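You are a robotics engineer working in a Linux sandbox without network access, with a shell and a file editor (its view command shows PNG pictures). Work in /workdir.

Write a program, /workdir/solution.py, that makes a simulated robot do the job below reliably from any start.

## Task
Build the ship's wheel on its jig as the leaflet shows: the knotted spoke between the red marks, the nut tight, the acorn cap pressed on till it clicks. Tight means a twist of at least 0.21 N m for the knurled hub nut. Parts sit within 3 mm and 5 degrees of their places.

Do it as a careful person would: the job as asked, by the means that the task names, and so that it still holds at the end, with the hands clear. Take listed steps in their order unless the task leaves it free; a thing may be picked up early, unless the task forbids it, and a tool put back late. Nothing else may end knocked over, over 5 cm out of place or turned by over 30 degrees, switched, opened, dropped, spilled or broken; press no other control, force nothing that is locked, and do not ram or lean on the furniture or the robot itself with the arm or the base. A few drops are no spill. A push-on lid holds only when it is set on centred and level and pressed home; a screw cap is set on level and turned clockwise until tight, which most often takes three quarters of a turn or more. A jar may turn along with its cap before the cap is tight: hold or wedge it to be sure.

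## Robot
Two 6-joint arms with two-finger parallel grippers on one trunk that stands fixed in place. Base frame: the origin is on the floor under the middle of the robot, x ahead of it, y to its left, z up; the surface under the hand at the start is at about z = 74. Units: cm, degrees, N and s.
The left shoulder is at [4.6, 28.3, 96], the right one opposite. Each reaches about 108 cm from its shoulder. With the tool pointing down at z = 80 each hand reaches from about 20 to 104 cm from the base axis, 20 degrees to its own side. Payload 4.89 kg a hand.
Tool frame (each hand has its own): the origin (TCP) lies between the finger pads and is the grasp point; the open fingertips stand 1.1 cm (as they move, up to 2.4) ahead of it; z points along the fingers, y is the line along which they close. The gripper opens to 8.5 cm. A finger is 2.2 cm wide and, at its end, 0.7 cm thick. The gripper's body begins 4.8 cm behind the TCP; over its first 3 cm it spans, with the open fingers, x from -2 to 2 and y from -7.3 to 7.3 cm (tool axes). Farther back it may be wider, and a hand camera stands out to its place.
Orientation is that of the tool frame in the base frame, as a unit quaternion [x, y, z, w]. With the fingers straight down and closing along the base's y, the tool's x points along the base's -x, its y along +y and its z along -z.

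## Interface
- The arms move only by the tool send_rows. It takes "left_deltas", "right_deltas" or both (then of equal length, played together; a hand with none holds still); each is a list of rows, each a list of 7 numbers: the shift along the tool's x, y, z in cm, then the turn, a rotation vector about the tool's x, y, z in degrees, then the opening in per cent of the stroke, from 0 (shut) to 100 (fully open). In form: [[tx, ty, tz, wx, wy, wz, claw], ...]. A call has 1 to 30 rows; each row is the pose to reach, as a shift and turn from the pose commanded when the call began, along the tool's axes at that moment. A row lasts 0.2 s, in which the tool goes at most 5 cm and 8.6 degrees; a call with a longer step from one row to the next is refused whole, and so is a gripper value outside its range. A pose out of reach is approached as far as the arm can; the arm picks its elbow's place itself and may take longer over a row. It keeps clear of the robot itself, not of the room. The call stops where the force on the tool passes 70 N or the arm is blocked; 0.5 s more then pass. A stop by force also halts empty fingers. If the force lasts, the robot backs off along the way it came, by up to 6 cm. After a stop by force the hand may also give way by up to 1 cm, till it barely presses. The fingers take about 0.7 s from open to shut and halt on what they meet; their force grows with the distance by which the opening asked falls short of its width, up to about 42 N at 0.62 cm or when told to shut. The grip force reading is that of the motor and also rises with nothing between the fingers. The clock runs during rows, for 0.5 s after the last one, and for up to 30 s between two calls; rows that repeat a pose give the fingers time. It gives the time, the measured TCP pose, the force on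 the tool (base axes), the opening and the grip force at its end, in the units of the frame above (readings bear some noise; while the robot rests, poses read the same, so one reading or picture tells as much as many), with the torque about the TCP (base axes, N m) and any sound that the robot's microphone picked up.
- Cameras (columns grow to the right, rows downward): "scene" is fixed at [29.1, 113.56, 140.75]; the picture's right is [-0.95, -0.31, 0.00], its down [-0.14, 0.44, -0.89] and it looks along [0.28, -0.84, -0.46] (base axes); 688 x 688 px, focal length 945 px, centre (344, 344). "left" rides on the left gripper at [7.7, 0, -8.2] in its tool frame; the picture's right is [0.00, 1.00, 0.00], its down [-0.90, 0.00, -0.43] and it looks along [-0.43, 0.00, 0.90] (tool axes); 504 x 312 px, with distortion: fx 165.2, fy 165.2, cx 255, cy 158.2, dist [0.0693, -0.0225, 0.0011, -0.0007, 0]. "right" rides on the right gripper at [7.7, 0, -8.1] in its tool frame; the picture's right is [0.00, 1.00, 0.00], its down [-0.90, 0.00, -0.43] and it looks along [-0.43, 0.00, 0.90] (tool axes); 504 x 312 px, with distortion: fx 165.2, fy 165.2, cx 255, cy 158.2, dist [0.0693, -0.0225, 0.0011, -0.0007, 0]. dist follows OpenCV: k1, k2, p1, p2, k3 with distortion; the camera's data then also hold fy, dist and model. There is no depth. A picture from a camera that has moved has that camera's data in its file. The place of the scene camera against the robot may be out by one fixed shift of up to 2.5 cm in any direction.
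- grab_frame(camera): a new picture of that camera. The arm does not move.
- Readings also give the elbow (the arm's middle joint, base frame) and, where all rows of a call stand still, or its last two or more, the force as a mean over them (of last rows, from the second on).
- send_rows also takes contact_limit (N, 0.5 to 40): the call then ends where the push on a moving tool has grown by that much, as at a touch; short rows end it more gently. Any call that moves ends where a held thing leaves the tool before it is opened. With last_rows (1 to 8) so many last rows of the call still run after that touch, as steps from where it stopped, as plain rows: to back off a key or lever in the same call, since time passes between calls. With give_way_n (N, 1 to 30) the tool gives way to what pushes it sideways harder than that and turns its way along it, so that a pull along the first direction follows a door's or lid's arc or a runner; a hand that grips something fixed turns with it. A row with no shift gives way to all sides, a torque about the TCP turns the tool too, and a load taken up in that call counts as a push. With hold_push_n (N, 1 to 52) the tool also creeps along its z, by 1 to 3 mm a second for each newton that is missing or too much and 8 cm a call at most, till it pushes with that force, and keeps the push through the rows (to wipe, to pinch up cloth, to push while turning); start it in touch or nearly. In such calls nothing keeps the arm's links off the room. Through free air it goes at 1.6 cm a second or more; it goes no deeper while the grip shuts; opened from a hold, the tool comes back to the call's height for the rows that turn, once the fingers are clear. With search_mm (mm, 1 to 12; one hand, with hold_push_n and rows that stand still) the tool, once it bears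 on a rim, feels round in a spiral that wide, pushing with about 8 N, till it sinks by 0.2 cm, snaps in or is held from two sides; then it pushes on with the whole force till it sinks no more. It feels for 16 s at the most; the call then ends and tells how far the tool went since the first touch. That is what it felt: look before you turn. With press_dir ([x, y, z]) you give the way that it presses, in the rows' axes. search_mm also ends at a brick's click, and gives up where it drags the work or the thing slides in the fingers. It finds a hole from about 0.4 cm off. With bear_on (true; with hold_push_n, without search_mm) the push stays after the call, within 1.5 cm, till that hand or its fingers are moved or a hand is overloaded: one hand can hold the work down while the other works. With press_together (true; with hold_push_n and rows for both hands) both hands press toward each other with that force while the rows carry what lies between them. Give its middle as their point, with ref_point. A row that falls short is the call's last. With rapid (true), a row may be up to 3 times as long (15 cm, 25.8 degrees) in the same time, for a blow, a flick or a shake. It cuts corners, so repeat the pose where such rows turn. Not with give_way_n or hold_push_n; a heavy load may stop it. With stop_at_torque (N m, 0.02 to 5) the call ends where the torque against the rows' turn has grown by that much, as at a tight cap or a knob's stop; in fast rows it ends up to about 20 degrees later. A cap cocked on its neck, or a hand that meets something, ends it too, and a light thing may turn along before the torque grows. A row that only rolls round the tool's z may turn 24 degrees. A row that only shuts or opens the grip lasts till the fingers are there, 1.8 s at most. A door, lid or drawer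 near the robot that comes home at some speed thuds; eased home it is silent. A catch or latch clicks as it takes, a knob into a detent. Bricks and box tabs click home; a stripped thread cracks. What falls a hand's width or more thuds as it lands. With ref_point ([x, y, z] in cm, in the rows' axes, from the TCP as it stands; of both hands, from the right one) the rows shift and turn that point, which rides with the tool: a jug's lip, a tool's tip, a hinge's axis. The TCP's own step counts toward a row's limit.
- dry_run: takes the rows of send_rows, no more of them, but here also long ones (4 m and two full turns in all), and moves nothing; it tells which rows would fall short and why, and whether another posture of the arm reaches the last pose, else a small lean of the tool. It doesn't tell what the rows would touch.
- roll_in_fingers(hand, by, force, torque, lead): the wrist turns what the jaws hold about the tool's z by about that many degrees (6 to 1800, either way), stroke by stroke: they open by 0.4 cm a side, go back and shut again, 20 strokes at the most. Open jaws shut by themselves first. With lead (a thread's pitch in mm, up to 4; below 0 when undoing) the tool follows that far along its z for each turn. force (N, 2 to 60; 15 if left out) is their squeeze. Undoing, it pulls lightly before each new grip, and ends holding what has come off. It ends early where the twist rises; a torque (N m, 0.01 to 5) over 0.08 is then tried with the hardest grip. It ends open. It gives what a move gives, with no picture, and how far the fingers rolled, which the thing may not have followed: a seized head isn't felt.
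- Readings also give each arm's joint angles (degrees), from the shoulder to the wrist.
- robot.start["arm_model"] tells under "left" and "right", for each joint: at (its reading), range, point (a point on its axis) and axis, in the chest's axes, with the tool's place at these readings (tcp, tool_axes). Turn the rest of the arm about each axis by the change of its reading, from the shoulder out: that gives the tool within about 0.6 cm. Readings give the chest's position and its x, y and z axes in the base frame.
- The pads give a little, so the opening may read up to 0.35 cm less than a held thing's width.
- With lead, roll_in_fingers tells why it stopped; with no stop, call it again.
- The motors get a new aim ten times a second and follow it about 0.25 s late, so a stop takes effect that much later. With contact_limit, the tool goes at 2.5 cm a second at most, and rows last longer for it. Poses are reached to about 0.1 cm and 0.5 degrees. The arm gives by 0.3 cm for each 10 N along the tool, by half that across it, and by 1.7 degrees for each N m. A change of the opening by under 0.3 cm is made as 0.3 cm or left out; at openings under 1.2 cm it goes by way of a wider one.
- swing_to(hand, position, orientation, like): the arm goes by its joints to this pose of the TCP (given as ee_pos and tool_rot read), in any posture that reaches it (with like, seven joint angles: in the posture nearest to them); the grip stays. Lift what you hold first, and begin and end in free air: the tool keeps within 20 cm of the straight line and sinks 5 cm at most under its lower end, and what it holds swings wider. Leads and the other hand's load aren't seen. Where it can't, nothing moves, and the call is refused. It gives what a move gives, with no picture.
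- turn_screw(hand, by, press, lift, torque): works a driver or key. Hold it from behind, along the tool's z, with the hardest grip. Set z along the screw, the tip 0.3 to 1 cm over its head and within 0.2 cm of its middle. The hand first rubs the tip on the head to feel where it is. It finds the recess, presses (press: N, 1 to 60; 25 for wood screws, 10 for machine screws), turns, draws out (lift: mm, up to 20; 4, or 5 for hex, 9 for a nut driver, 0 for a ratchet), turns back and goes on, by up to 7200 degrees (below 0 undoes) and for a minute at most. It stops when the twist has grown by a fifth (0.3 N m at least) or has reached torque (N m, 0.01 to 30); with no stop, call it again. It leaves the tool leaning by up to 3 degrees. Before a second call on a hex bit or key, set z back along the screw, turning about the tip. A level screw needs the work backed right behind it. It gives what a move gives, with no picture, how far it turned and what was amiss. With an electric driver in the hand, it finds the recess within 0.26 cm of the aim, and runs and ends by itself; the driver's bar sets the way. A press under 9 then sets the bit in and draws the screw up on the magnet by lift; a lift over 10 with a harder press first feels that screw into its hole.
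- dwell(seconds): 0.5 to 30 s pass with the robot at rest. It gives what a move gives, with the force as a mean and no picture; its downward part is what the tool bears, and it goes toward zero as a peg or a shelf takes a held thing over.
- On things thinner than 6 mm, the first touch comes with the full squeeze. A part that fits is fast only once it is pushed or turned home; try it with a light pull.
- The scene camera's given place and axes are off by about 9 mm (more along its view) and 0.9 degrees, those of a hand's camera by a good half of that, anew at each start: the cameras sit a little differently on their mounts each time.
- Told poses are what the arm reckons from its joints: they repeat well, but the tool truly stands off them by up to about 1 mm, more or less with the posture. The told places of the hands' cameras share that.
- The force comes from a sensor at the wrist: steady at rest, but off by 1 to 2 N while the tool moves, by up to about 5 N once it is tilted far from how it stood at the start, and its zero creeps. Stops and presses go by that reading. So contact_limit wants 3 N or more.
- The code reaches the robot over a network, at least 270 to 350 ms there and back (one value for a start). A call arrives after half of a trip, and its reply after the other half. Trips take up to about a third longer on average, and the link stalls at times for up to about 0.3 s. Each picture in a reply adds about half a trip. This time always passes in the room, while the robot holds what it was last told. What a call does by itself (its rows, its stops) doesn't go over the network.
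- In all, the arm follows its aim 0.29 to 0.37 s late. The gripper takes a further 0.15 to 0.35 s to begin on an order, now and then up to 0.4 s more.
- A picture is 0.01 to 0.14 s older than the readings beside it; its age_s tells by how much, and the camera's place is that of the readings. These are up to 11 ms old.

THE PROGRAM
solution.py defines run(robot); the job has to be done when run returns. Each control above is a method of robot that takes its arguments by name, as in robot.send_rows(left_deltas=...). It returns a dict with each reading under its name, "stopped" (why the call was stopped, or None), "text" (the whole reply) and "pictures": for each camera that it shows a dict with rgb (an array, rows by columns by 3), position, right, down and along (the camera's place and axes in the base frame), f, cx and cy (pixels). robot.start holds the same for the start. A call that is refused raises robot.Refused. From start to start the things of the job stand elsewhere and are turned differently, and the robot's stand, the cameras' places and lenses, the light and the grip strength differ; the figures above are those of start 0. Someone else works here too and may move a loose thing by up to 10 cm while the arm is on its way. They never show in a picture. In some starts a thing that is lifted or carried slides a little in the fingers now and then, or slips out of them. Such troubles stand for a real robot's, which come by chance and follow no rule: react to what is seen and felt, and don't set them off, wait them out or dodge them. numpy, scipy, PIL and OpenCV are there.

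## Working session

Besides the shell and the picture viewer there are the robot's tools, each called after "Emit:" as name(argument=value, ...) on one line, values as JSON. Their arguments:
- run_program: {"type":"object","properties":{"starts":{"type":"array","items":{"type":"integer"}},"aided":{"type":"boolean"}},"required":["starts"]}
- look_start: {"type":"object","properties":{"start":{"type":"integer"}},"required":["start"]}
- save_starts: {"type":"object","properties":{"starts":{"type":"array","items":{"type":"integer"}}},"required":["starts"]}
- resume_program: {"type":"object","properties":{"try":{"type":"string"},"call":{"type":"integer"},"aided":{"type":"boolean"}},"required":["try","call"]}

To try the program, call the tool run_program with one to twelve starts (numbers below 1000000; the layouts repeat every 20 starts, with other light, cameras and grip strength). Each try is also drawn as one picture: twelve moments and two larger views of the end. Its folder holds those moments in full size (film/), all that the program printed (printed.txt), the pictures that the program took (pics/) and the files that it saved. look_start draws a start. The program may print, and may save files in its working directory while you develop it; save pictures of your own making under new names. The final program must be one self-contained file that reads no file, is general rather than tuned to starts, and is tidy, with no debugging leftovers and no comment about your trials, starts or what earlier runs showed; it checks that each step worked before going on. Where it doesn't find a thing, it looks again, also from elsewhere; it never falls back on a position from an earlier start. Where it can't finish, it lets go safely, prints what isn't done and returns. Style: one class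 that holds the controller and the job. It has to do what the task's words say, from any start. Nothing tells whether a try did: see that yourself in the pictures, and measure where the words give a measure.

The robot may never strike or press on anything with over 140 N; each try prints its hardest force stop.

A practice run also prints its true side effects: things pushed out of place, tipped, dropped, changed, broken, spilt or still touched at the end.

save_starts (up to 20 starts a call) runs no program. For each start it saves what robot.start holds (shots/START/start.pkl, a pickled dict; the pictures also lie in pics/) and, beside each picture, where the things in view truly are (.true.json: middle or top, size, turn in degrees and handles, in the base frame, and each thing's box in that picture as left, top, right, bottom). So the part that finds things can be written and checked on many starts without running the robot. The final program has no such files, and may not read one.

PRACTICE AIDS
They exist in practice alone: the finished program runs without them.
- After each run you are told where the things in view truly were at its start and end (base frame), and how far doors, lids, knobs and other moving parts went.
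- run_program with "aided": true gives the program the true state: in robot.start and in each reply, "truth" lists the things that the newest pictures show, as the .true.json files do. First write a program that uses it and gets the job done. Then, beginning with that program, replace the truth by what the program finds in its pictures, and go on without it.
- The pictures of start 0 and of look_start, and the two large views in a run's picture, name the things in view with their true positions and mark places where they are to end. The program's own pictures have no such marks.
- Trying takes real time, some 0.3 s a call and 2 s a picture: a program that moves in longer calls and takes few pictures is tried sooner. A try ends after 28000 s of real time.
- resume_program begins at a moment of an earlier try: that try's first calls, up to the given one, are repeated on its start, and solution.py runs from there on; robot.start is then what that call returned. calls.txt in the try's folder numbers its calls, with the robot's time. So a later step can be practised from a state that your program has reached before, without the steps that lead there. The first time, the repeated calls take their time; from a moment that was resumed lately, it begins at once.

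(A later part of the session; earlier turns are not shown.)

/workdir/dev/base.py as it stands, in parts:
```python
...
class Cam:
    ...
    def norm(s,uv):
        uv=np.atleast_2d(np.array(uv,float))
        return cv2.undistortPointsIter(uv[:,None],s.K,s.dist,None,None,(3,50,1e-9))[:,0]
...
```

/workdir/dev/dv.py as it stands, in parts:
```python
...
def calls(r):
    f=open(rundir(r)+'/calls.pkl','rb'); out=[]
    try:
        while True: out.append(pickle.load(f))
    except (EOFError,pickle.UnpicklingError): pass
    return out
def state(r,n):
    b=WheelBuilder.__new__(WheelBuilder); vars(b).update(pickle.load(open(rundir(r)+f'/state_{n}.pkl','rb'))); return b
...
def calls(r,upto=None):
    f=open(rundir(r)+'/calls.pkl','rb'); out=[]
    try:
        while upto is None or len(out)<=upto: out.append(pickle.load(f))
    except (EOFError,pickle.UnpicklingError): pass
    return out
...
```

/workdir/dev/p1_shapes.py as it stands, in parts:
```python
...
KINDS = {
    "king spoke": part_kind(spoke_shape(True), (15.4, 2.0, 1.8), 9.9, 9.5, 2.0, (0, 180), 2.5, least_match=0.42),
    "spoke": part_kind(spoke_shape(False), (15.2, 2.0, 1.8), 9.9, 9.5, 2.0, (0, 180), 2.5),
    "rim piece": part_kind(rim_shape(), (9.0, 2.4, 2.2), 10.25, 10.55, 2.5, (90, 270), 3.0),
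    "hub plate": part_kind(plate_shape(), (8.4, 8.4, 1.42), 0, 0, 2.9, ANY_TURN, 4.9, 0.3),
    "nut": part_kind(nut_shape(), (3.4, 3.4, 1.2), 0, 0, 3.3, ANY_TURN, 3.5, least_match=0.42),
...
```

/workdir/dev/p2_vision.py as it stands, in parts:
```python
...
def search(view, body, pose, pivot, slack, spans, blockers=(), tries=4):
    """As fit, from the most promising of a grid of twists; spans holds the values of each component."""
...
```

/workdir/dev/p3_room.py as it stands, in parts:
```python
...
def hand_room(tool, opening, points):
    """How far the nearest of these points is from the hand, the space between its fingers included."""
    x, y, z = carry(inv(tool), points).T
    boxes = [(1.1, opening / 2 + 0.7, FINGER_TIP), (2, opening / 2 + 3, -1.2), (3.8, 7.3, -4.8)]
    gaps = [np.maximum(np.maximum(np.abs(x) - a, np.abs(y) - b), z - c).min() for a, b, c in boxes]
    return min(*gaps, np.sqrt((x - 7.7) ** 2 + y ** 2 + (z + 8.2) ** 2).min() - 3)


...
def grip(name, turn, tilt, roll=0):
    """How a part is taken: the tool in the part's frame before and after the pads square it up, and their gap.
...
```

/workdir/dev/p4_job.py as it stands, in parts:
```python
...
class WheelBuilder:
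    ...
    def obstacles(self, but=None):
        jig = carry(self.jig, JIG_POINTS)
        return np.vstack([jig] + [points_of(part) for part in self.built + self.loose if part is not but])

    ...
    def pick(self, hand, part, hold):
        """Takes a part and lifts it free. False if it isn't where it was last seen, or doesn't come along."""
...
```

```bash
cd /workdir; sed -n 1,290p dev/p4_job.py
```

```text
# ---------------------------------------------------------------- the controller and the job

TILTS = (0, 8, -8, 15, -15, 22, -22, 30, -30, 38, -38)
ROLLS = (0, 5, -5, 10, -10, 15, -15)
NO_WAY = 99.0           # the cost of what can't be done
PATIENCE = 7            # so many moves in a row that seat nothing end the job
SLIDE = 1.4             # room is left for a part to slide this far in the fingers
# Places on the mat to look at, in the jig's frame.
LOOKOUTS = [(-3, 25), (8, 27), (-3, -25), (8, -27), (12, 16), (-11, 18), (-11, 33), (12, -16), (-11, -18), (-11, -33),
            (10, 37), (10, -37), (-17, 0), (17, 0)]


class Stuck(Exception):
    """The job can't go on."""


class WheelBuilder:
    def __init__(self, robot):
        self.robot = robot
        self.reading = robot.start
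        self.arms = {hand: arm_links(robot.start, hand) for hand in HANDS}
        self.mount = {hand: inv(self.tool(hand)) @ told_pose(robot.start["pictures"][hand]) for hand in HANDS}
        self.correction = {hand: np.eye(4) for hand in HANDS}
        self.aim = {hand: self.tool(hand) for hand in HANDS}
        self.opening = {hand: STROKE for hand in HANDS}
        self.parked = set()
        self.sounds = ""
        self.jig = None
        self.mat = np.zeros((0, 2))     # points known to be on the mat
        self.loose = []                 # parts that lie about
        self.built = []                 # parts on their seats
        self.held = None                # the part in the fingers; its pose is in the tool frame
        self.last_seen = None           # where the part that was handled last may be
        self.open_seats = [(step, name, seat) for step, (name, seats) in enumerate(STEPS) for seat in seats]

    # ------------------------------------------------------------ moving

    def tool(self, hand):
        pose = frame(self.reading[hand + "_ee_pos"])
        pose[:3, :3] = Rotation.from_quat(self.reading[hand + "_tool_rot"]).as_matrix()
        return pose

    def width(self, hand):
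        return self.reading[hand + "_grip_width"]

    def note(self, reply):
        self.reading = reply
        self.sounds += f" {reply.get('heard') or ''}"
        if self.held:
            self.last_seen = carry(self.tool(self.held.hand), middle_of(self.held))
            if self.width(self.held.hand) < KINDS[self.held.name].grip_width - 0.9:
                self.held = None

    def send(self, hand, poses, **options):
        """Plays these tool poses as rows and returns why they were stopped, if they were."""
        claw = float(np.clip(100 * self.opening[hand] / STROKE, 0, 100))
        most = 30 if options else 21
        for first in range(0, len(poses), most):
            batch = poses[first:first + most]
            rows = [[*map(float, to_twist(inv(self.aim[hand]) @ pose)), claw] for pose in batch]
            self.note(self.robot.send_rows(**{hand + "_deltas": rows}, **options))
            # The arm ends each call a little off its aim, mostly by chance, so only a share of that is believed.
            miss = to_twist(inv(batch[-1]) @ self.tool(hand))
            astray = self.reading["stopped"] or norm(miss[:3]) > 0.4 or norm(miss[3:]) > 2 or "search_mm" in options
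            self.aim[hand] = batch[-1] @ from_twist(miss if astray else 0.3 * miss)
            if self.reading["stopped"]:
                break
        return self.reading["stopped"]

    def move(self, hand, *goals, step=3.5, **options):
        poses = [self.aim[hand]]
        for goal in goals:
            poses += way_between(self.arms[hand], poses[-1], goal, step)
        return self.send(hand, poses[1:], **options)

    def set_fingers(self, hand, opening):
        self.opening[hand] = opening
        self.send(hand, [self.aim[hand]])

    def obstacles(self, but=None):
        jig = carry(self.jig, JIG_POINTS)
        return np.vstack([jig] + [points_of(part) for part in self.built + self.loose if part is not but])

    def travel(self, hand, goal):
        """Takes a hand and what it holds to a goal, over whatever stands in the way."""
        self.park(HANDS[hand == "left"])
        self.parked.discard(hand)
        arm, start = self.arms[hand], self.aim[hand]
        way = [pulled_in(arm, pose) for pose in way_between(arm, start, goal, 2.0 if self.held else 4.0)]
        if self.jig is not None:
            load = hand_points(max(self.width(hand), self.opening[hand]))
            load = np.vstack([load, points_of(self.held)]) if self.held else load
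            top, margin = height_map(self.obstacles(), 1.4), 1.2 + SLIDE * bool(self.held)
            swept = [(pose, carry(pose, load)) for pose in way_between(arm, start, goal, 0.8)]
            heights = [pose[2, 3] + lack for pose, points in swept for lack in [(top(points) + margin - points[:, 2]).max()]
                       if lack > 0.5]
            if heights:
                way = [pulled_in(arm, raised(pose, max(max(heights) - pose[2, 3], 0))) for pose in [start] + way]
                if way[0][2, 3] > start[2, 3] + 0.1 and self.move(hand, way[0]):
                    return False
                way = way[1:] + ([way[-1], way[-1], goal] if way[-1][2, 3] > goal[2, 3] + 0.1 else [])
        return not self.move(hand, *way, step=4.2)

    def park(self, hand):
        if hand not in self.parked:
            self.parked.add(hand)
            side = self.arms[hand].base + (46, 0, 8)
            here = self.tool(hand)
            self.move(hand, pulled_in(self.arms[hand], raised(here, max(TABLE + 20 - here[2, 3], 0))), frame(side) @ DOWN)

    # ------------------------------------------------------------ looking

    def look(self, hand):
        picture = self.robot.grab_frame(camera=hand)["pictures"][hand]
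        return make_view(picture, self.correction[hand], self.mount[hand], self.width(hand))

    def viewpoint(self, hand, spot, yaw, tilt, distance):
        """The tool pose that has a spot in the clear upper part of its picture."""
        tool = frame(yaw=yaw, pitch=-tilt) @ DOWN
        sight = carry(tool, self.mount[hand][:3, :3] @ (0, -0.15, 0.99))
        return frame(spot - distance * sight - carry(tool, self.mount[hand][:3, 3])) @ tool

    def look_at(self, spot, distance, yaw=0):
        """A view of a spot from the hand on its side."""
        hand = min(HANDS, key=lambda hand: norm(self.arms[hand].base - spot) + 8 * (hand in self.parked))
        poses = [self.viewpoint(hand, spot, yaw, tilt, distance) for tilt in (-10, 0, 10, 20, 30)]
        pose = next((pose for pose in poses if can_reach(self.arms[hand], pose)), poses[-1])
        self.opening[hand] = STROKE
        self.travel(hand, pulled_in(self.arms[hand], pose))
        return self.look(hand)

    def locate_jig(self):
        near = np.array([75, 0, TABLE + TRAY + JIG_HEIGHT]) if self.jig is None else self.jig[:3, 3]
        for offset in ((0, 0, 0), (-10, 0, 0), (0, 15, 0), (0, -15, 0), (10, 0, 0), (-10, 25, 0), (-10, -25, 0)):
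            jig = find_jig(self.look_at(near + offset, 36), self.assembly(), near, 36)
            if jig is not None:
                return self.place_jig(jig)
        raise Stuck("the jig isn't to be seen")

    def place_jig(self, jig):
        for part in self.built:
            part.pose = jig @ inv(self.jig) @ part.pose
        self.jig = jig

    def calibrate(self, hand):
        """Finds how the camera really sits on the hand, from views of the jig that differ in turn and tilt."""
        arm, centre = self.arms[hand], self.jig[:3, 3]
        bearing = posture(arm, frame(centre) @ DOWN)[2]
        views = [(yaw, self.viewpoint(hand, centre, bearing + yaw, tilt, 23))
                 for yaw, tilt in product(range(-120, 121, 30), (-30, -15, 0, 15, 30))]
        views = [(yaw, pose) for yaw, pose in views if can_reach(arm, pose) and pose[2, 3] > centre[2] + STUD_TOP + 3]
        chosen = sorted(views, key=lambda view: abs(view[0]))[:1]
        while views and len(chosen) < 6:
            chosen.append(max(views, key=lambda view: min(
                norm(view[1][:3, :3] - other[:3, :3]) + 2 * norm(view[1][:3, 2] - other[:3, 2]) for _, other in chosen)))
        sightings = []
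        for _, pose in sorted(chosen, key=lambda view: view[0]):
            self.travel(hand, pose)
            view = self.look(hand)
            spans = (span(1.5, 0.3), span(1.5, 0.3), span(1.2, 0.6), [0], [0], [0])
            found = search(view, JIG, self.jig, self.jig, (1, 1, 1, 1, 1, 1), spans)
            if found.match > 0.4:
                sightings.append((view, found.pose))
        if len(sightings) < 4:
            return False
        correction, jig, error = hand_eye(sightings)
        if error < 0.5:
            self.correction[hand], self.jig = correction, jig
        return error < 0.5

    def assembly(self):
        """The jig with all that is seated on it, in the jig's frame."""
        return joined([JIG] + [moved(KINDS[part.name].shape, inv(self.jig) @ part.pose) for part in self.built])

    def sight_jig(self, view, blockers=()):
        """The jig as this very view has it, which is free of the arm's and the camera's errors."""
        return fit(view, self.assembly(), self.jig, self.jig, (0.2, 0.2, 0.1, 0.15, 0.15, 0.3), blockers)

    def on_jig(self, part):
        return norm(middle_of(part)[:2] - self.jig[:2, 3]) < JIG_RADIUS

    def lacking(self, name):
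        return sum(entry[1] == name for entry in self.open_seats) > sum(part.name == name for part in self.loose)

    def survey(self, name):
        """Looks over the mat, from one place after another, till all parts of a kind are found."""
        spots = list(carry(self.jig, [(x, y, 0) for x, y in LOOKOUTS]))
        if self.last_seen is not None:
            last = np.r_[self.last_seen[:2], self.jig[2, 3]]
            spots = [last] + sorted(spots, key=lambda spot: norm(spot - last))
        for spot in spots:
            if self.lacking(name):
                self.take_stock(self.look_at(spot, 25))

    def take_stock(self, view):
        """Brings the list of loose parts up to date with what a view shows."""
        assembly = [moved_solids(self.assembly().solids, self.jig)]
        for part in self.loose:
            found = fit_lying(view, part.name, part.pose, 0.3, assembly + solids_of(without(self.loose, part)))
            if found.count > 0.6 * part.count and found.match < 0.35:
                self.loose = without(self.loose, part)
        for part in recognise(view, self.jig, {name for _, name, _ in self.open_seats}, assembly):
            rivals = [other for other in self.loose if overlap(part, other)]
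            if all(part.match * part.count > other.match * other.count for other in rivals):
                self.loose = without(self.loose, *rivals) + [part]
                self.mat = np.vstack([self.mat, points_of(part)[::4, :2]])

    # ------------------------------------------------------------ planning

    def pick_ups(self, part, others):
        """The ways to take a part where it lies, each with its cost."""
        kind, ways = KINDS[part.name], []
        others = others[norm(others - middle_of(part), axis=1) < 16]
        for hand, turn, tilt in product(HANDS, kind.grip_turns, TILTS):
            for roll in ROLLS:
                hold = grip(part.name, turn, tilt, roll)
                tool = part.pose @ hold.before
                if can_reach(self.arms[hand], tool, raised(tool, 3)):
                    room = hand_room(tool, hold.opening, others) if len(others) else 1.0
                    if room > -0.3:
                        cost = abs(tilt) / 10 + abs(roll) / 3 + 12 * max(0.5 - room, 0)
                        cost += norm(self.arms[hand].base - tool[:3, 3]) / 50 + abs(posture(self.arms[hand], tool)[1]) / 300
                        ways.append(SimpleNamespace(hand=hand, hold=hold, cost=cost))
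                    break
        return ways

    def put_downs(self, name, target, others, upright=False):
        """The ways to hold a part on a target pose, each with its cost."""
        kind, ways = KINDS[name], []
        others = others[norm(others - carry(target, kind.middle), axis=1) < 16]
        beside = others[norm(others[:, :2] - target[:2, 3], axis=1) > 1] if kind.is_round else others
        for hand, turn, tilt in product(HANDS, kind.grip_turns, TILTS[:1] if upright else TILTS):
            hold = grip(name, turn, tilt)
            tool = target @ hold.after
            if can_reach(self.arms[hand], tool, raised(tool, kind.hover)):
                if not len(beside) or hand_room(tool, hold.opening, beside) > 0:
                    cost = abs(posture(self.arms[hand], tool)[1]) / 300 + 1.5 * (turn == 180 and not kind.is_round)
                    ways.append(SimpleNamespace(hand=hand, hold=hold, cost=cost))
        return ways

    @staticmethod
    def best_pair(name, pick_ups, put_downs, most_roll=5):
        """The cheapest grip that serves both to take a part and to put it down."""
        pick_ups = [up for up in pick_ups if abs(up.hold.roll) <= most_roll]
        pairs = [SimpleNamespace(cost=up.cost + down.cost, hand=up.hand, hold=up.hold, spin=down.hold.turn - up.hold.turn)
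                 for up, down in product(pick_ups, put_downs) if up.hand == down.hand and up.hold.tilt == down.hold.tilt
                 and (KINDS[name].is_round or up.hold.turn == down.hold.turn)]
        return min(pairs, key=lambda pair: pair.cost, default=SimpleNamespace(cost=NO_WAY))

    def free_places(self, name, others):
        """Poses in which a part could lie on the mat, clear of everything else."""
        kind, floor = KINDS[name], self.jig[2, 3] - JIG_HEIGHT
        mat = Delaunay(np.vstack([self.mat, carry(self.jig, JIG_POINTS)[:, :2]]))
        taken, places = cKDTree(others[:, :2]), []
        for x, y, yaw in product(span(18, 3), span(39, 3), [0] if kind.is_round else range(0, 360, 45)):
            pose = lying_pose(name, carry(self.jig, (x, y, 0)), yaw, floor)
            points = carry(pose, kind.points[::3])[:, :2]
            if np.hypot(x, y) > JIG_RADIUS and taken.query(points)[0].min() > 1.5 and mat.find_simplex(points).min() >= 0:
                places.append(pose)
        return places

    def relay(self, part, pick_ups, put_downs):
        """The best move to a place on the mat from which the part can be taken to one of its seats."""
        others = self.obstacles(but=part)
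        places = self.free_places(part.name, others)
        best = SimpleNamespace(cost=NO_WAY)
        for place in places[::1 + len(places) // 60]:
            first = self.best_pair(part.name, pick_ups, self.put_downs(part.name, place, others), max(ROLLS))
            if first.cost < best.cost:
                there = SimpleNamespace(name=part.name, pose=place)
                first.cost += self.best_pair(part.name, self.pick_ups(there, others), put_downs).cost
                if first.cost < best.cost:
                    best, best.target = first, place @ frame(yaw=first.spin)
        return best

    def plan(self):
        """The next move: a part, how to hold it, and its seat or a place on the mat from which that can be reached."""
        step, name, _ = self.open_seats[0]
        parts = [part for part in self.loose if part.name == name]
        parts = [part for part in parts if self.on_jig(part)] or parts
        seats = [entry for entry in self.open_seats if entry[1] == name]
        if not parts:
            raise Stuck(f"no {name} is to be seen")
        ups = [self.pick_ups(part, self.obstacles(but=part)) for part in parts]
        downs = [self.put_downs(name, self.jig @ seat, self.obstacles(), name in ("nut", "cap")) for _, _, seat in seats]
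        moves = [[self.best_pair(name, up, down) for down in downs] for up in ups]
        costs = np.array([[min(move.cost, 12) + 5 * (not up) - 30 * (entry[0] == step) for move, entry in zip(row, seats)]
                          for row, up in zip(moves, ups)])
```

```bash
cd /workdir; sed -n 290,545p dev/p4_job.py
```

```text
                          for row, up in zip(moves, ups)])
        matched = [(i, j) for i, j in zip(*linear_sum_assignment(costs)) if seats[j][0] == step]
        for i, j in sorted(matched, key=lambda pair: costs[pair]):
            move = moves[i][j]
            if move.cost < NO_WAY:
                move.entry, move.target = seats[j], self.jig @ seats[j][2] @ frame(yaw=move.spin)
            else:
                move = self.relay(parts[i], ups[i], downs[j])
                move.entry = None
            if move.cost < NO_WAY:
                move.part = parts[i]
                return move
        raise Stuck(f"no {name} can be brought to its seat")

    # ------------------------------------------------------------ handling parts

    def pick(self, hand, part, hold):
        """Takes a part and lifts it free. False if it isn't where it was last seen, or doesn't come along."""
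        kind = KINDS[part.name]
        self.opening[hand] = hold.opening
        arrived = self.travel(hand, part.pose @ hold.before @ frame((0, 0, -3.5)))
        self.loose, self.last_seen = without(self.loose, part), middle_of(part)
        blockers = [moved_solids(self.assembly().solids, self.jig)] + solids_of(self.loose)
        found = fit_lying(self.look(hand), part.name, part.pose, blockers=blockers)
        if not arrived or found.match < kind.least_match - 0.08:
            return False
        goal = found.pose @ hold.before
        self.move(hand, goal @ frame((0, 0, -kind.height - 0.3)))
        self.move(hand, goal, step=0.4, contact_limit=8)
        if self.tool(hand)[2, 3] < goal[2, 3] + 0.7:
            self.set_fingers(hand, 0)
        if self.opening[hand] or abs(self.width(hand) - kind.grip_width + 0.05) > 0.45:
            self.release(hand)
            return False
        self.held = SimpleNamespace(name=part.name, hand=hand, hold=hold, pose=inv(self.tool(hand)) @ goal @ inv(hold.after))
        aside = self.way_out(new_part(part.name, found))
        here = self.aim[hand]
        way = [raised(here, 0.9), frame(aside) @ raised(here, 0.9)] if aside.any() else []
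        self.move(hand, *way, pulled_in(self.arms[hand], frame(aside) @ raised(here, 3)), step=0.7)
        return self.held is not None

    def way_out(self, part):
        """The least level shift that takes a part out from under the handles of the wheel."""
        over = [points_of(other) for other in self.built]
        beside = [points_of(other) for other in self.loose]
        own = points_of(part)[:, :2]
        if not over or self.on_jig(part):
            return np.zeros(3)
        over, beside = (cKDTree(np.vstack(points)[:, :2]) for points in (over, over + beside))
        shifts = [np.zeros(3)] + [polar(r, a) for r in (0.7, 1.4, 2.1, 2.8) for a in range(0, 360, 30)]
        outward = middle_of(part) - self.jig[:3, 3]
        shifts = [shift for shift in shifts if shift @ outward >= 0]
        return max(shifts, key=lambda shift: min(over.query(own + shift[:2])[0].min(), 0.8)
                   + min(beside.query(own + shift[:2])[0].min(), 0.5) - 0.05 * norm(shift))

    def sight_held(self, view):
        """Measures how the part sits in the fingers, in which it may have slid or swung. False if that stays unsure."""
        found = fit_held(view, self.held.name, view.tool @ self.held.pose)
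        shift = norm(carry(inv(view.tool) @ found.pose, KINDS[self.held.name].middle) - middle_of(self.held))
        if found.match > 0.4:
            self.held.pose = inv(view.tool) @ found.pose
        # A nut or a cap is too small to show which way it slid.
        return found.match > 0.4 and (shift < 0.35 or self.held.name not in ("nut", "cap"))

    def line_up(self, hand, target):
        """Brings the held part right over its target and returns the tool's pose for seating it, or None."""
        kind = KINDS[self.held.name]
        in_jig = inv(self.jig) @ target
        self.travel(hand, pulled_in(self.arms[hand], raised(target @ inv(self.held.pose), kind.hover + SLIDE)))
        for _ in range(4):
            if not self.held:
                return None
            view = self.look(hand)
            if not self.sight_held(view):
                return None
            jig = self.sight_jig(view, [moved_solids(kind.shape.solids, view.tool @ self.held.pose)])
            goal = jig.pose @ in_jig @ inv(self.held.pose)
            if jig.match < 0.35 or not can_reach(self.arms[hand], goal, spare=0.3):
                return None
            error = to_twist(inv(view.tool) @ raised(goal, kind.hover))
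            self.move(hand, raised(goal, kind.hover))
            if norm(error[:3]) < 0.3 and norm(error[3:]) < 1.5:
                break
        return goal if self.held else None

    def lower(self, hand, goal):
        """Lowers the held part, feeling for its way if it catches, and tells whether it got down to the goal."""
        self.move(hand, raised(goal, -0.5), step=0.16, contact_limit=9)
        if self.held and self.tool(hand)[2, 3] > goal[2, 3] + 0.3:
            down = [float(x) for x in -self.aim[hand][2, :3]]
            self.send(hand, [self.aim[hand]] * 5, hold_push_n=10, search_mm=2.5, press_dir=down)
        return self.tool(hand)[2, 3] < goal[2, 3] + 0.3

    def release(self, hand):
        self.held = None
        self.set_fingers(hand, self.opening[hand] or self.width(hand) + 1.0)
        self.move(hand, pulled_in(self.arms[hand], self.aim[hand] @ frame((0, 0, -3.5))), step=1.0)

    def lay_down(self, hand, place):
        """Lays the held part on the mat."""
        name = self.held.name
        self.travel(hand, raised(place @ inv(self.held.pose), 2.5))
        if self.held:
            self.sight_held(self.look(hand))
            self.move(hand, raised(place @ inv(self.held.pose), -0.6), step=0.25, contact_limit=6)
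            self.release(hand)
            found = fit_lying(self.look(hand), name, place, blockers=solids_of(self.loose))
            if found.match > KINDS[name].least_match:
                self.loose.append(new_part(name, found))

    def set_aside(self):
        """Lays the held part on the nearest free place, or else down where it is."""
        hand, name = self.held.hand, self.held.name
        here, others = self.tool(hand) @ self.held.pose, self.obstacles()
        places = self.free_places(name, others)
        if KINDS[name].is_round:
            places = [place @ frame(yaw=heading(here)) for place in places]
        places.sort(key=lambda place: norm(carry(place, KINDS[name].middle) - self.last_seen)
                    + abs(wrap(heading(place) - heading(here))) / 15)
        for place in places:
            tool = place @ inv(self.held.pose)
            if can_reach(self.arms[hand], tool, raised(tool, 3)) and hand_room(tool, self.width(hand) + 1, others) > 0.3:
                return self.lay_down(hand, place)
        self.move(hand, raised(self.aim[hand], self.jig[2, 3] - JIG_HEIGHT - here[2, 3]), step=0.25, contact_limit=6)
        return self.release(hand)

    def draw_out(self, hand, height):
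        """Lifts the held part straight up. If it is wedged, it is let go rather than dragging the jig along."""
        self.move(hand, raised(self.aim[hand], 0.4), step=0.2)
        if self.move(hand, raised(self.aim[hand], height), step=0.4, contact_limit=10) and self.held:
            self.release(hand)

    def seat(self, hand, target):
        """Lowers the held part into its seat, makes it fast, lets go, and checks that it sits there."""
        name = self.held.name
        for _ in range(3):
            goal = self.line_up(hand, target)
            if goal is None:
                return False
            self.sounds = ""
            if self.lower(hand, raised(goal, {"nut": THREAD, "cap": 0.2}.get(name, 0))) or not self.held:
                break
            self.draw_out(hand, KINDS[name].hover)
            if not self.held:
                break
        else:
            return False
        if name == "nut" and self.held:
            self.tighten(hand, goal @ self.held.pose @ self.held.hold.after)
        self.release(hand)
        if name == "cap":
            return self.press_home(hand, target)
        return (self.sits(self.look(hand), name, target)
                or self.sits(self.look_at(carry(target, KINDS[name].middle), 18), name, target, last=True))

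    def tighten(self, hand, goal):
        """Runs the nut down its thread till it bears on the plate with the twist asked for."""
        start, self.held = raised(goal, THREAD), None
        if norm(self.aim[hand][:3, 3] - start[:3, 3]) > 0.25:
            self.set_fingers(hand, self.width(hand) + 0.8)
            self.move(hand, start)
        for _ in range(4):
            self.note(self.robot.roll_in_fingers(hand=hand, by=900, lead=PITCH_MM, torque=NUT_TORQUE))
            self.aim[hand], self.opening[hand] = self.tool(hand), self.width(hand)
            if "torque" in (self.reading["stopped"] or "") and self.tool(hand)[2, 3] < goal[2, 3] + 0.45:
                return
        raise Stuck("the nut doesn't come tight")

    def press_home(self, hand, target):
        """Presses on the cap's dome with shut fingertips, harder each time, and tells whether it clicked on."""
        top = frame(carry(target, (0, 0, KINDS["cap"].height + FINGER_TIP)), heading(self.aim[hand])) @ DOWN
        self.set_fingers(hand, 0)
        self.move(hand, raised(top, 1.2))
        touched = self.move(hand, raised(top, -0.5), step=0.16, contact_limit=5)
        for force in (20, 35, 50):
            if touched and "snap" not in self.sounds:
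                self.send(hand, [self.aim[hand]] * 12, hold_push_n=force)
        self.move(hand, raised(self.aim[hand], 4), step=1.0)
        self.aim[hand] = self.tool(hand)
        if touched and "snap" not in self.sounds:
            raise Stuck("the cap doesn't click on")
        if touched:
            self.built.append(SimpleNamespace(name="cap", pose=target))
        return bool(touched)

    def sits(self, view, name, target, last=False):
        """Whether a part is seen in its seat, neither shifted nor standing proud; if so it counts as built."""
        kind = KINDS[name]
        jig = self.sight_jig(view, [moved_solids(kind.shape.solids, target)]).pose
        expected = jig @ inv(self.jig) @ target
        pivot, blockers = expected @ frame(kind.middle), [moved_solids(self.assembly().solids, jig)]
        spin = 1e-3 if kind.is_round else 2
        level = fit(view, kind.shape, expected, pivot, (0.3, 0.3, 0.02, 0.2, 0.2, spin), blockers)
        free = fit(view, kind.shape, expected, pivot, (0.3, 0.3, 0.3, 2, 2, spin), blockers)
        shifts = [carry(found.pose, kind.points) - carry(expected, kind.points) for found in (level, free)]
        print("   sits", level.match, free.match, norm(shifts[0], axis=1).max(), shifts[1][:, 2].min(), shifts[1][:, 2].max())
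        proud = shifts[1][:, 2].max() > 0.3 and free.match > level.match + 0.1
        if level.match < 0.35 or norm(shifts[0], axis=1).max() > 0.28 or proud:
            if last and free.match > 0.45:
                self.loose.append(new_part(name, free))
            return False
        level.pose = self.jig @ inv(jig) @ level.pose
        self.built.append(new_part(name, level))
        return True

    # ------------------------------------------------------------ the job

    def prepare(self):
        self.locate_jig()
        for hand in sorted(HANDS, key=lambda hand: hand in self.parked):
            self.opening[hand] = STROKE
            if not self.calibrate(hand):
                self.locate_jig()
                if not self.calibrate(hand):
                    raise Stuck(f"the {hand} camera doesn't show the jig clearly")
        for x, y in sorted(LOOKOUTS[:4], key=lambda spot: spot[1] * (1 if "left" in self.parked else -1)):
            self.take_stock(self.look_at(carry(self.jig, (x, y, 0)), 25))

    def next_move(self):
        """Brings one part to its seat or nearer to it. False after a setback."""
        self.survey(self.open_seats[0][1])
        move = self.plan()
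        if not self.pick(move.hand, move.part, move.hold):
            return False
        if move.entry is None:
            self.lay_down(move.hand, move.target)
        elif self.seat(move.hand, move.target):
            self.open_seats, self.last_seen = without(self.open_seats, move.entry), None
            return True
        else:
            if self.held:
                self.set_aside()
            if self.sight_jig(self.look_at(self.jig[:3, 3], 30)).match < 0.4:
                self.locate_jig()
        return False

    def build(self):
        try:
            self.prepare()
            while self.open_seats:
                if not any(self.next_move() for _ in range(PATIENCE)):
                    raise Stuck("too many moves in a row went wrong")
            print("The wheel is built: the nut is tight and the cap has clicked on.")
        except (Stuck, self.robot.Refused) as trouble:
            print(f"Stopped: {trouble}. Not done: {', '.join(name for _, name, _ in self.open_seats)}.")
            if self.held:
                self.set_aside()
        for hand in HANDS:
            self.park(hand)


def run(robot):
    WheelBuilder(robot).build()
```

```bash
cd /workdir/dev; cat devwrap.py efull.py build.py dv.py ed.py events.py summ.sh; ls ../runs | tail -30
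```

```text
# ================= DEV ONLY =================
import pickle, os, sys, time, traceback
np.set_printoptions(precision=2, suppress=True, linewidth=200)
_t0=time.time(); CAP=3300
class Rec:
    """Recording proxy."""
    def __init__(s, robot, n=0):
        s.r, s.start, s.Refused, s.n = robot, robot.start, robot.Refused, n
        s.f = open('calls.pkl', 'wb'); s.dump('start', {}, robot.start)
    def dump(s, name, kw, o):
        o = {k: v for k, v in o.items()}
        pickle.dump((name, kw, o), s.f); s.f.flush()
    def __getattr__(s, name):
        def call(**kw):
            if time.time() - _t0 > CAP: raise SystemError('real-time cap')
            o = getattr(s.r, name)(**kw); s.n += 1; s.dump(name, kw, o)
            if name != 'grab_frame' and name != 'dry_run':
                h = kw.get('hand') or ('left' if 'left_deltas' in kw else 'right')
                rows = kw.get(h + '_deltas', [])
                extra = [l for l in o['text'].split('\n') if not l.startswith(("stopped", 'left_', 'right_', 'chest', 'clock', 'left joints allow', 'right joints allow'))]
                print(f"  #{s.n} {name[:9]} {h[0]} n={len(rows)}", {k: v for k, v in kw.items() if 'deltas' not in k and k != 'hand'} or '', o[h + '_ee_pos'], 'F', o[h + '_ft_force'], 'M', o[h + '_moment'], 'w', o[h + '_grip_width'], o[h + '_finger_force'], 'q7', o[h + '_joint angles'][6], 't', o['clock'], (o["stopped"] or "")[:70], extra or '')
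            else: print(f"  #{s.n} {name}")
            return o
        return call
def short(x):
    if isinstance(x, np.ndarray) and x.shape == (4, 4): return f"[{x[0,3]:.2f} {x[1,3]:.2f} {x[2,3]:.2f} y{heading(x):.1f} l{min(lean(x),180-lean(x)):.1f}]"
    if isinstance(x, SimpleNamespace):
        if hasattr(x, 'rgb'): return 'view'
        return '{' + ' '.join(f"{k}={short(v)}" for k, v in vars(x).items() if k not in ('before', 'after')) + '}'
    if isinstance(x, (float, np.floating)): return f"{x:.2f}"
    if isinstance(x, (list, tuple)): return '(' + ', '.join(short(v) for v in x) + ')' if len(x) < 22 else '(...)'
    if isinstance(x, np.ndarray) and x.size > 12: return 'array'
    return str(x)
def traced(f, name):
    def g(*a, **k):
        t = time.time(); r = f(*a, **k)
        print(f"{name}({', '.join(short(v) for v in a if isinstance(v, str))}) -> {short(r)}" + (f" {time.time()-t:.0f}s" if time.time() - t > 2 else ''))
        return r
    return g
for _n in TRACE:
    if hasattr(WheelBuilder, _n): setattr(WheelBuilder, _n, traced(getattr(WheelBuilder, _n), _n))
    elif _n in globals(): globals()[_n] = traced(globals()[_n], _n)
def save_state(b):
    pickle.dump({k: v for k, v in vars(b).items() if k != 'robot'}, open(f'state_{b.robot.n}.pkl', 'wb')); print('STATE', b.robot.n, 'open', len(b.open_seats))
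def make(robot, resume=None):
    if resume is None: return WheelBuilder(Rec(robot))
    b = WheelBuilder.__new__(WheelBuilder); vars(b).update(pickle.load(open(f'/workdir/runs/{resume[0]}/state_{resume[1]}.pkl', 'rb')))
    b.robot = Rec(robot, resume[1]); return b
_nm=WheelBuilder.next_move
def _next(self):
    save_state(self); r=_nm(self); print('MOVE', r, 'real', round(time.time()-_t0)); return r
WheelBuilder.next_move=_next
_ts=WheelBuilder.take_stock
def _take(self, view):
    _ts(self, view); print('STOCK', {n: sum(p.name==n for p in self.loose) for n in KINDS})
WheelBuilder.take_stock=_take
_t0=time.time()
def run(robot):
    make(robot).build()
import sys,glob
src=''.join(open(f).read() for f in sorted(glob.glob('/workdir/dev/p[0-9]_*.py')))
if len(sys.argv)>1:
    src+="\nTRACE='plan pick fit_held sight_jig line_up lower sits seat way_out hand_eye recognise find_jig'.split()+%r\n"%sys.argv[2:]+open('/workdir/dev/devwrap.py').read()+open(sys.argv[1]).read()
open('/workdir/solution.py','w').write(src); compile(src,'solution.py','exec')
import pickle,time,sys,os,glob
for _f in sorted(glob.glob('/workdir/dev/p[0-9]_*.py')):
    exec(compile(open(_f).read(),_f,'exec'))
def overlay(view,items,sc=3):
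    im=cv2.resize(np.clip(view.rgb*1.2,0,255).astype(np.uint8),None,fx=sc,fy=sc,interpolation=cv2.INTER_CUBIC)
    for body,pose,col,*bl in items:
        e=visible_edges(view,body,pose,bl[0] if bl else ())
        for a in project(view,carry(pose,e[:,:3])): cv2.circle(im,tuple(((a+.5)*sc-.5).round().astype(int).tolist()),1,col,-1)
    return im[:,:,::-1]
def tool(last,h):
    T=np.eye(4); T[:3,:3]=Rotation.from_quat(last[h+'_tool_rot']).as_matrix(); T[:3,3]=last[h+'_ee_pos']; return T
def grid(ims,out='/workdir/tmp/m.png',cols=2):
    H=max(i.shape[0] for i in ims); W=max(i.shape[1] for i in ims)
    ims=[np.pad(i,((0,H-i.shape[0]),(0,W-i.shape[1]),(0,0))) for i in ims]
    while len(ims)%cols: ims.append(0*ims[0])
    cv2.imwrite(out,np.vstack([np.hstack(ims[i:i+cols]) for i in range(0,len(ims),cols)]))
np.set_printoptions(precision=2, suppress=True, linewidth=200)
def rundir(r): return glob.glob(f'/workdir/runs/{r:03d}_*')[0] if isinstance(r,int) else r
def calls(r):
    f=open(rundir(r)+'/calls.pkl','rb'); out=[]
    try:
        while True: out.append(pickle.load(f))
    except (EOFError,pickle.UnpicklingError): pass
    return out
def state(r,n):
    b=WheelBuilder.__new__(WheelBuilder); vars(b).update(pickle.load(open(rundir(r)+f'/state_{n}.pkl','rb'))); return b
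def view_at(C,b,i):
    h=C[i][1]['camera']; j=i
    while h+'_grip_width' not in C[j][2]: j-=1
    return make_view(C[i][2]['pictures'][h],b.correction[h],b.mount[h],C[j][2][h+'_grip_width'])
def rundir(r):
    if isinstance(r,int): return sorted(glob.glob(f'/workdir/runs/{r:03d}_*'))[0]
    return r if r.startswith('/') else glob.glob(f'/workdir/runs/{r}')[0]
def calls(r,upto=None):
    f=open(rundir(r)+'/calls.pkl','rb'); out=[]
    try:
        while upto is None or len(out)<=upto: out.append(pickle.load(f))
    except (EOFError,pickle.UnpicklingError): pass
    return out
def crop(v,label='',box=(60,280,110,400),sc=2,items=()):
    im=overlay(v,items,sc).copy()[box[0]*sc:box[1]*sc,box[2]*sc:box[3]*sc].copy()
    cv2.putText(im,str(label),(5,20),0,0.7,(0,255,0),2); return im
def dataset(what,pattern='*'):
    for f in sorted(glob.glob(f'/workdir/data/{pattern}.pkl')):
        for rec in pickle.load(open(f,'rb')):
            if rec['what']==what:
                v=rec['view']; v.rgb=rgb=v.rgb.astype(np.float32)
                v.channels=edge_channels(rgb)
                yield SimpleNamespace(**rec)
def sub(f,a,b):
    s=open(f).read(); assert s.count(a)==1,(f,a,s.count(a)); open(f,'w').write(s.replace(a,b))
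def between(f,a,b,new):
    s=open(f).read(); i=s.index(a); j=s.index(b,i); open(f,'w').write(s[:i]+new+s[j:])
P1,P2,P3,P4='p1_shapes.py','p2_vision.py','p3_room.py','p4_job.py'
"""One line per move that was not plain."""
import sys,re,glob
for d in sorted(sum((glob.glob('/workdir/runs/'+a) for a in sys.argv[1:]),[])):
    import os
    T=open(d+('/log.txt' if os.path.exists(d+'/log.txt') else '/printed.txt')).read()
    out=[]; n=0; searches=0
    for m in re.split(r'(?m)^STATE ',T)[1:]:
        n+=1; st=m.split()[0]; ev=[]
        pl=re.search(r'plan\(\) -> \{cost=([\d.]+) hand=(\w).*tilt=(-?\d+) roll=(-?\d+).*?part=\{name=(\w+)',m)
        searches+=len(re.findall('search_mm',m))
        for l in m.split('\n'):
            if 'left the tool' in l or 'thud' in l:
                g=re.search(r'#(\d+) \w+ \w n=(\d+).*?(\[[-\d., ]+\])',l); ev.append(f"{'DROP' if 'left the tool' in l else 'thud'}#{g.group(1)} n={g.group(2)} {g.group(3)} {(re.search(r'row ([0-9]+)',l) or [0,''])[1]}")
            elif re.match(r'(pick|line_up|lower|sits|press_home|fetch)\(.*-> (False|None)',l): ev.append(l.split('(')[0]+'!')
            elif re.match(r'(set_aside|lay_down|draw_out|hunt|nudge|turn_over)\(',l): ev.append(l.split('(')[0])
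            elif l.startswith('Stopped') or 'Error' in l: ev.append(l[:60])
        if ev: out.append(f"  @{st} {pl.group(5)+' '+pl.group(2)+' t'+pl.group(3)+' r'+pl.group(4) if pl else ''}: "+', '.join(ev))
    print(d.split('/')[-1],'moves',n,'searches',searches,'BUILT' if 'wheel is built' in T else 'FAILED')
    last=None
    for o in out:
        k=re.sub(r'@\d+','',o)
        if k!=last: print(o)
        last=k
#!/bin/bash
# compact per-move summary
grep -vE "^  #|^STOCK|^recognise|^way_out|^sight_jig|^STATE|^hand_eye" $1/printed.txt | sed -E 's/hold=\{opening=[0-9.]+ //; s/part=\{name=//; s/match=/m/g; s/count=/n/g; s/entry=.*target=/->/; s/pose=//g; s/ +/ /g; s/([0-9]\.[0-9]{2})[0-9]+/\1/g' | awk '/^plan/{printf "\n"} {printf "%s | ", $0}' | sed -E 's/plan\(\) -> //; s/ -> /:/g; s/\((left|right)\)//g; s/fit_held\(\)/held/g' | cut -c1-${2:-420}; echo
002_start0
003_start0
004_start0
005_start0
006_start0
007_start0
008_start0
009_start0
010_start0
011_start0
012_start0
013_start0
014_start0
015_start1001
015_start1002
015_start1013
015_start1014
016_start2000
016_start2002
016_start2003
016_start2005
016_start2007
016_start2009
016_start2010
016_start2011
016_start2013
016_start2016
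016_start2017
016_start2018
```

```bash
cd /workdir; ls runs/016_start2009 | head -60; ls runs/016_start2009/film; python3 dev/events.py '016_*' '015_*'
```

```text
calls.pkl
calls.txt
film
film.png
pics
printed.txt
solution.py
state_111.pkl
state_130.pkl
state_146.pkl
state_157.pkl
state_217.pkl
state_43.pkl
state_60.pkl
state_76.pkl
state_93.pkl
00_0s.png
01_21s.png
02_50s.png
03_82s.png
04_112s.png
05_147s.png
06_184s.png
07_236s.png
08_298s.png
09_401s.png
10_508s.png
11_615s.png
015_start1001 moves 22 searches 8 FAILED
  @186 rim r t0 r0: pick!
  @207 rim r t0 r0: DROP#213 n=5 [71.65, -43.54, 80.78] 5, pick!
  @230 rim r t0 r0: lower!
  @368 cap l t0 r0: sits!
  @393 : Stopped: no cap is to be seen. Not done: cap.
015_start1002 moves 42 searches 95 FAILED
  @247 rim r t0 r0: lower!, lower!, line_up!, lay_down, set_aside
  @284 rim r t0 r0: line_up!, lay_down, set_aside
  @339 rim r t0 r0: lower!, lower!, lower!, lay_down, set_aside
  @1402 rim r t0 r0: lower!, lower!, lower!, lay_down, set_aside, Stopped: too many moves went wrong. Not done: rim piece, rim
015_start1013 moves 1 searches 0 FAILED
  @39 : Stopped: no king spoke can be brought to its seat. Not done:
015_start1014 moves 23 searches 6 BUILT
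  @39 king l t-38 r-15: line_up!, lay_down, set_aside
  @103 spoke l t0 r0: lower!
  @192 spoke l t-15 r-10: lay_down
  @267 rim r t0 r-5: lay_down
  @429 cap l t22 r0: lay_down
016_start2000 moves 14 searches 4 FAILED
  @111 spoke l t0 r0: pick!
  @160 spoke l t8 r0: pick!
  @168 spoke l t0 r0: pick!
  @200 spoke l t0 r0: pick!, Stopped: too many moves in a row went wrong. Not done: spoke
016_start2002 moves 20 searches 9 BUILT
  @148 spoke l t0 r0: lower!, draw_out, lower!, draw_out, lower!, draw_out, lay_down, set_aside
016_start2003 moves 20 searches 4 BUILT
  @39 king r t0 r0: pick!
016_start2005 moves 14 searches 4 FAILED
  @58 spoke l t0 r0: pick!
  @203 spoke l t0 r0: pick!, Stopped: too many moves in a row went wrong. Not done: spoke
016_start2007 moves 20 searches 4 BUILT
  @361 cap l t0 r0: pick!
016_start2009 moves 9 searches 2 FAILED
  @146 spoke l t0 r0: DROP#155 n=18 [72.45, 19.03, 84.24] 5, line_up!
  @157 spoke l t0 r0: lower!, draw_out
  @217 : Stopped: no spoke is to be seen. Not done: spoke, rim piece,
016_start2010 moves 19 searches 7 BUILT
016_start2011 moves 8 searches 1 FAILED
  @56 spoke l t0 r0: DROP#64 n=3 [60.73, 29.81, 88.58] 3, line_up!
  @156 : Stopped: no spoke can be brought to its seat. Not done: spok
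016_start2013 moves 21 searches 5 BUILT
  @147 spoke l t0 r0: lower!, draw_out
  @175 spoke l t0 r-10: lay_down
  @331 rim r t22 r-10: lay_down
016_start2016 moves 19 searches 6 BUILT
016_start2017 moves 7 searches 0 FAILED
  @39 king r t-15 r0: DROP#46 n=3 [73.05, -34.1, 88.42] 3, line_up!
  @48 king r t-15 r0: line_up!, lay_down, set_aside
  @153 king r t-15 r0: line_up!, lay_down, set_aside, Stopped: too many moves in a row went wrong. Not done: king 
016_start2018 moves 19 searches 3 BUILT
```

View /workdir/start0/pics/000_scene.png

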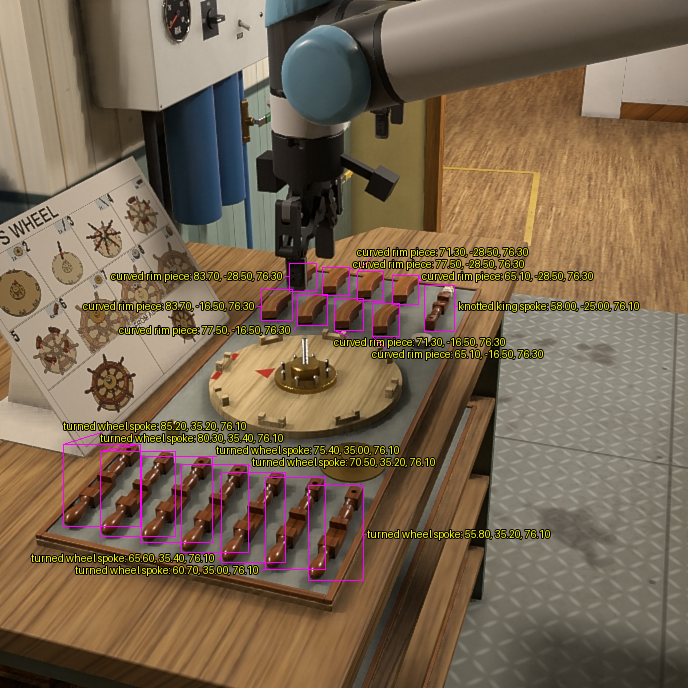

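```bash
cd /workdir/dev; cp -r . ../tmp/dev_bak2; cat > t22.py <<'E'
from dv import *
import re
rows=[]
for d in sorted(glob.glob('/workdir/runs/016_*')):
    T=open(d+'/printed.txt').read()
    for m in re.split(r'(?m)^STATE ',T)[1:]:
        st=int(m.split()[0])
        pl=re.search(r'plan\(\) -> \{cost=([\d.]+) hand=(\w+) hold=\{opening=([\d.]+) turn=(\d+) tilt=(-?\d+) roll=(-?\d+).*?part=\{name=(\w+ ?\w*) pose=\[([-\d. ]+) y',m)
        if not pl or 'STOCK' in m: continue
        b=state(d,st); p=np.array(pl.group(8).split(),float)
        part=min(b.loose,key=lambda q:norm(q.pose[:3,3]-p))
        hold=grip(part.name,int(pl.group(4)),int(pl.group(5)),int(pl.group(6)))
        room=hand_room(part.pose@hold.before,hold.opening,b.obstacles(but=part))
        c=re.search(r"\{'contact_limit': 8\} (\[.*?\]) F (\[.*?\]).*? t [\d.]+ (.*)",m)
        w=re.search(r"\{'contact_limit': 8\}.*\n.* w ([\d.]+)",m)
        rows.append((room,d[-4:],st,part.name,pl.group(4,5,6),'pick(%s) -> True'%pl.group(2) in m,c and c.group(1,2),c and c.group(3)[:30],w and w.group(1)))
for r in sorted(rows)[:22]: print('%.2f'%r[0],*r[1:])
for n in KINDS: 
    w=[float(r[-1]) for r in rows if r[3]==n and r[5]]; print(n,np.percentile(w,[0,5,50,95,100]))
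print(vars(b.arms['left']))
E
python3 t22.py; python3 - <<'E'
import pickle,json
from dv import *
C=calls('016_start2017',50)
for c in C[::-1]:
    if c[2].get('truth'): print(json.dumps([t for t in c[2]['truth'] if 'king' in str(t)])[:900]); break
E
```

```text
0.02 2000 152 spoke ('0', '0', '0') False ('[67.47, 27.67, 79.24]', '[-1.8, -0.4, 2.5]') stopped in row 5 (left hand):  3.0
0.06 2005 156 spoke ('0', '0', '0') False ('[57.55, 27.06, 78.52]', '[0.5, -0.2, -0.2]') stopped in row 6 (left hand):  2.99
0.55 2010 360 cap ('30', '0', '0') True ('[92.81, 16.48, 77.82]', '[0.8, -0.4, 0.2]')   1.76
0.56 2003 367 cap ('30', '0', '0') True ('[83.04, 16.3, 77.8]', '[0.5, -1.8, 1.3]')   1.77
0.57 2010 235 rim piece ('90', '-30', '0') True ('[81.57, -20.6, 77.87]', '[1.0, 0.8, -0.2]')   2.53
0.60 2013 262 rim piece ('270', '-22', '5') True ('[98.91, -24.43, 78.1]', '[0.4, 0.0, 0.8]')   2.51
0.62 2018 337 nut ('30', '0', '0') True ('[67.53, -10.93, 77.67]', '[0.2, 0.2, 0.3]')   3.2
0.62 2010 340 nut ('30', '0', '0') True ('[67.4, -16.02, 77.68]', '[-0.2, -0.1, 0.0]')   3.19
0.62 2003 347 nut ('30', '0', '0') True ('[57.45, -16.11, 77.59]', '[-0.5, -1.3, 1.1]')   3.2
0.63 2013 380 nut ('300', '0', '0') True ('[72.63, -5.99, 77.74]', '[0.0, 0.1, 0.0]')   3.19
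0.68 2007 361 cap ('30', '0', '0') False None None None
0.70 2016 358 cap ('30', '0', '0') True ('[77.87, 11.58, 77.8]', '[0.4, -0.4, -0.1]')   1.75
0.73 2016 338 nut ('30', '0', '0') True ('[52.67, -20.98, 77.65]', '[0.0, -0.8, 0.5]')   3.19
0.79 2013 224 rim piece ('270', '22', '0') True ('[86.67, -22.98, 77.98]', '[1.2, 0.4, 0.2]')   2.51
0.81 2018 230 rim piece ('90', '-22', '0') True ('[81.56, -15.84, 78.0]', '[1.1, -1.1, -0.6]')   2.52
0.81 2002 425 cap ('30', '0', '0') True ('[83.19, 21.39, 77.93]', '[0.2, -0.2, 0.4]')   1.76
0.82 2011 85 spoke ('0', '0', '0') True ('[70.46, 29.99, 77.68]', '[1.0, -0.6, 1.1]')   2.01
0.85 2016 57 spoke ('0', '0', '0') True ('[51.48, 26.76, 77.7]', '[0.2, -0.1, 0.3]')   1.99
0.86 2013 242 rim piece ('270', '30', '0') True ('[80.58, -22.55, 77.89]', '[-0.6, 1.8, -1.1]')   2.51
0.94 2005 40 king spoke ('0', '0', '0') True ('[52.93, -29.6, 77.68]', '[0.3, -0.1, 0.2]')   2.0
1.06 2002 385 hub plate ('300', '0', '0') True ('[58.64, 20.82, 78.05]', '[-0.4, 0.2, 0.7]')   2.88
1.06 2013 40 king spoke ('180', '-38', '0') True ('[73.04, -18.22, 77.94]', '[1.1, -0.1, 0.0]')   2.01
king spoke [1.8  1.9  2.   2.01 2.02]
spoke [1.99 1.99 2.   2.02 2.02]
rim piece [2.51 2.52 2.55 2.57 2.58]
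hub plate [2.88 2.88 2.88 2.89 2.89]
nut [3.08 3.11 3.19 3.2  3.2 ]
cap [1.75 1.75 1.76 1.81 1.82]
{'base': array([ 6.02, 42.  , 95.99]), 'offset': np.float64(-13.401499140583773), 'forearm_end': np.float64(9.99985096742277), 'span': np.float64(81.70263631534759), 'hand': np.float64(24.20592469930691)}
[{"name": "knotted king spoke", "centre": [71.8, -34.1, 76.2], "size": [15.4, 2.0, 1.8], "yaw": -97.0, "tilt": 90, "foot_top_z": [75.2, 77.2]}]
```

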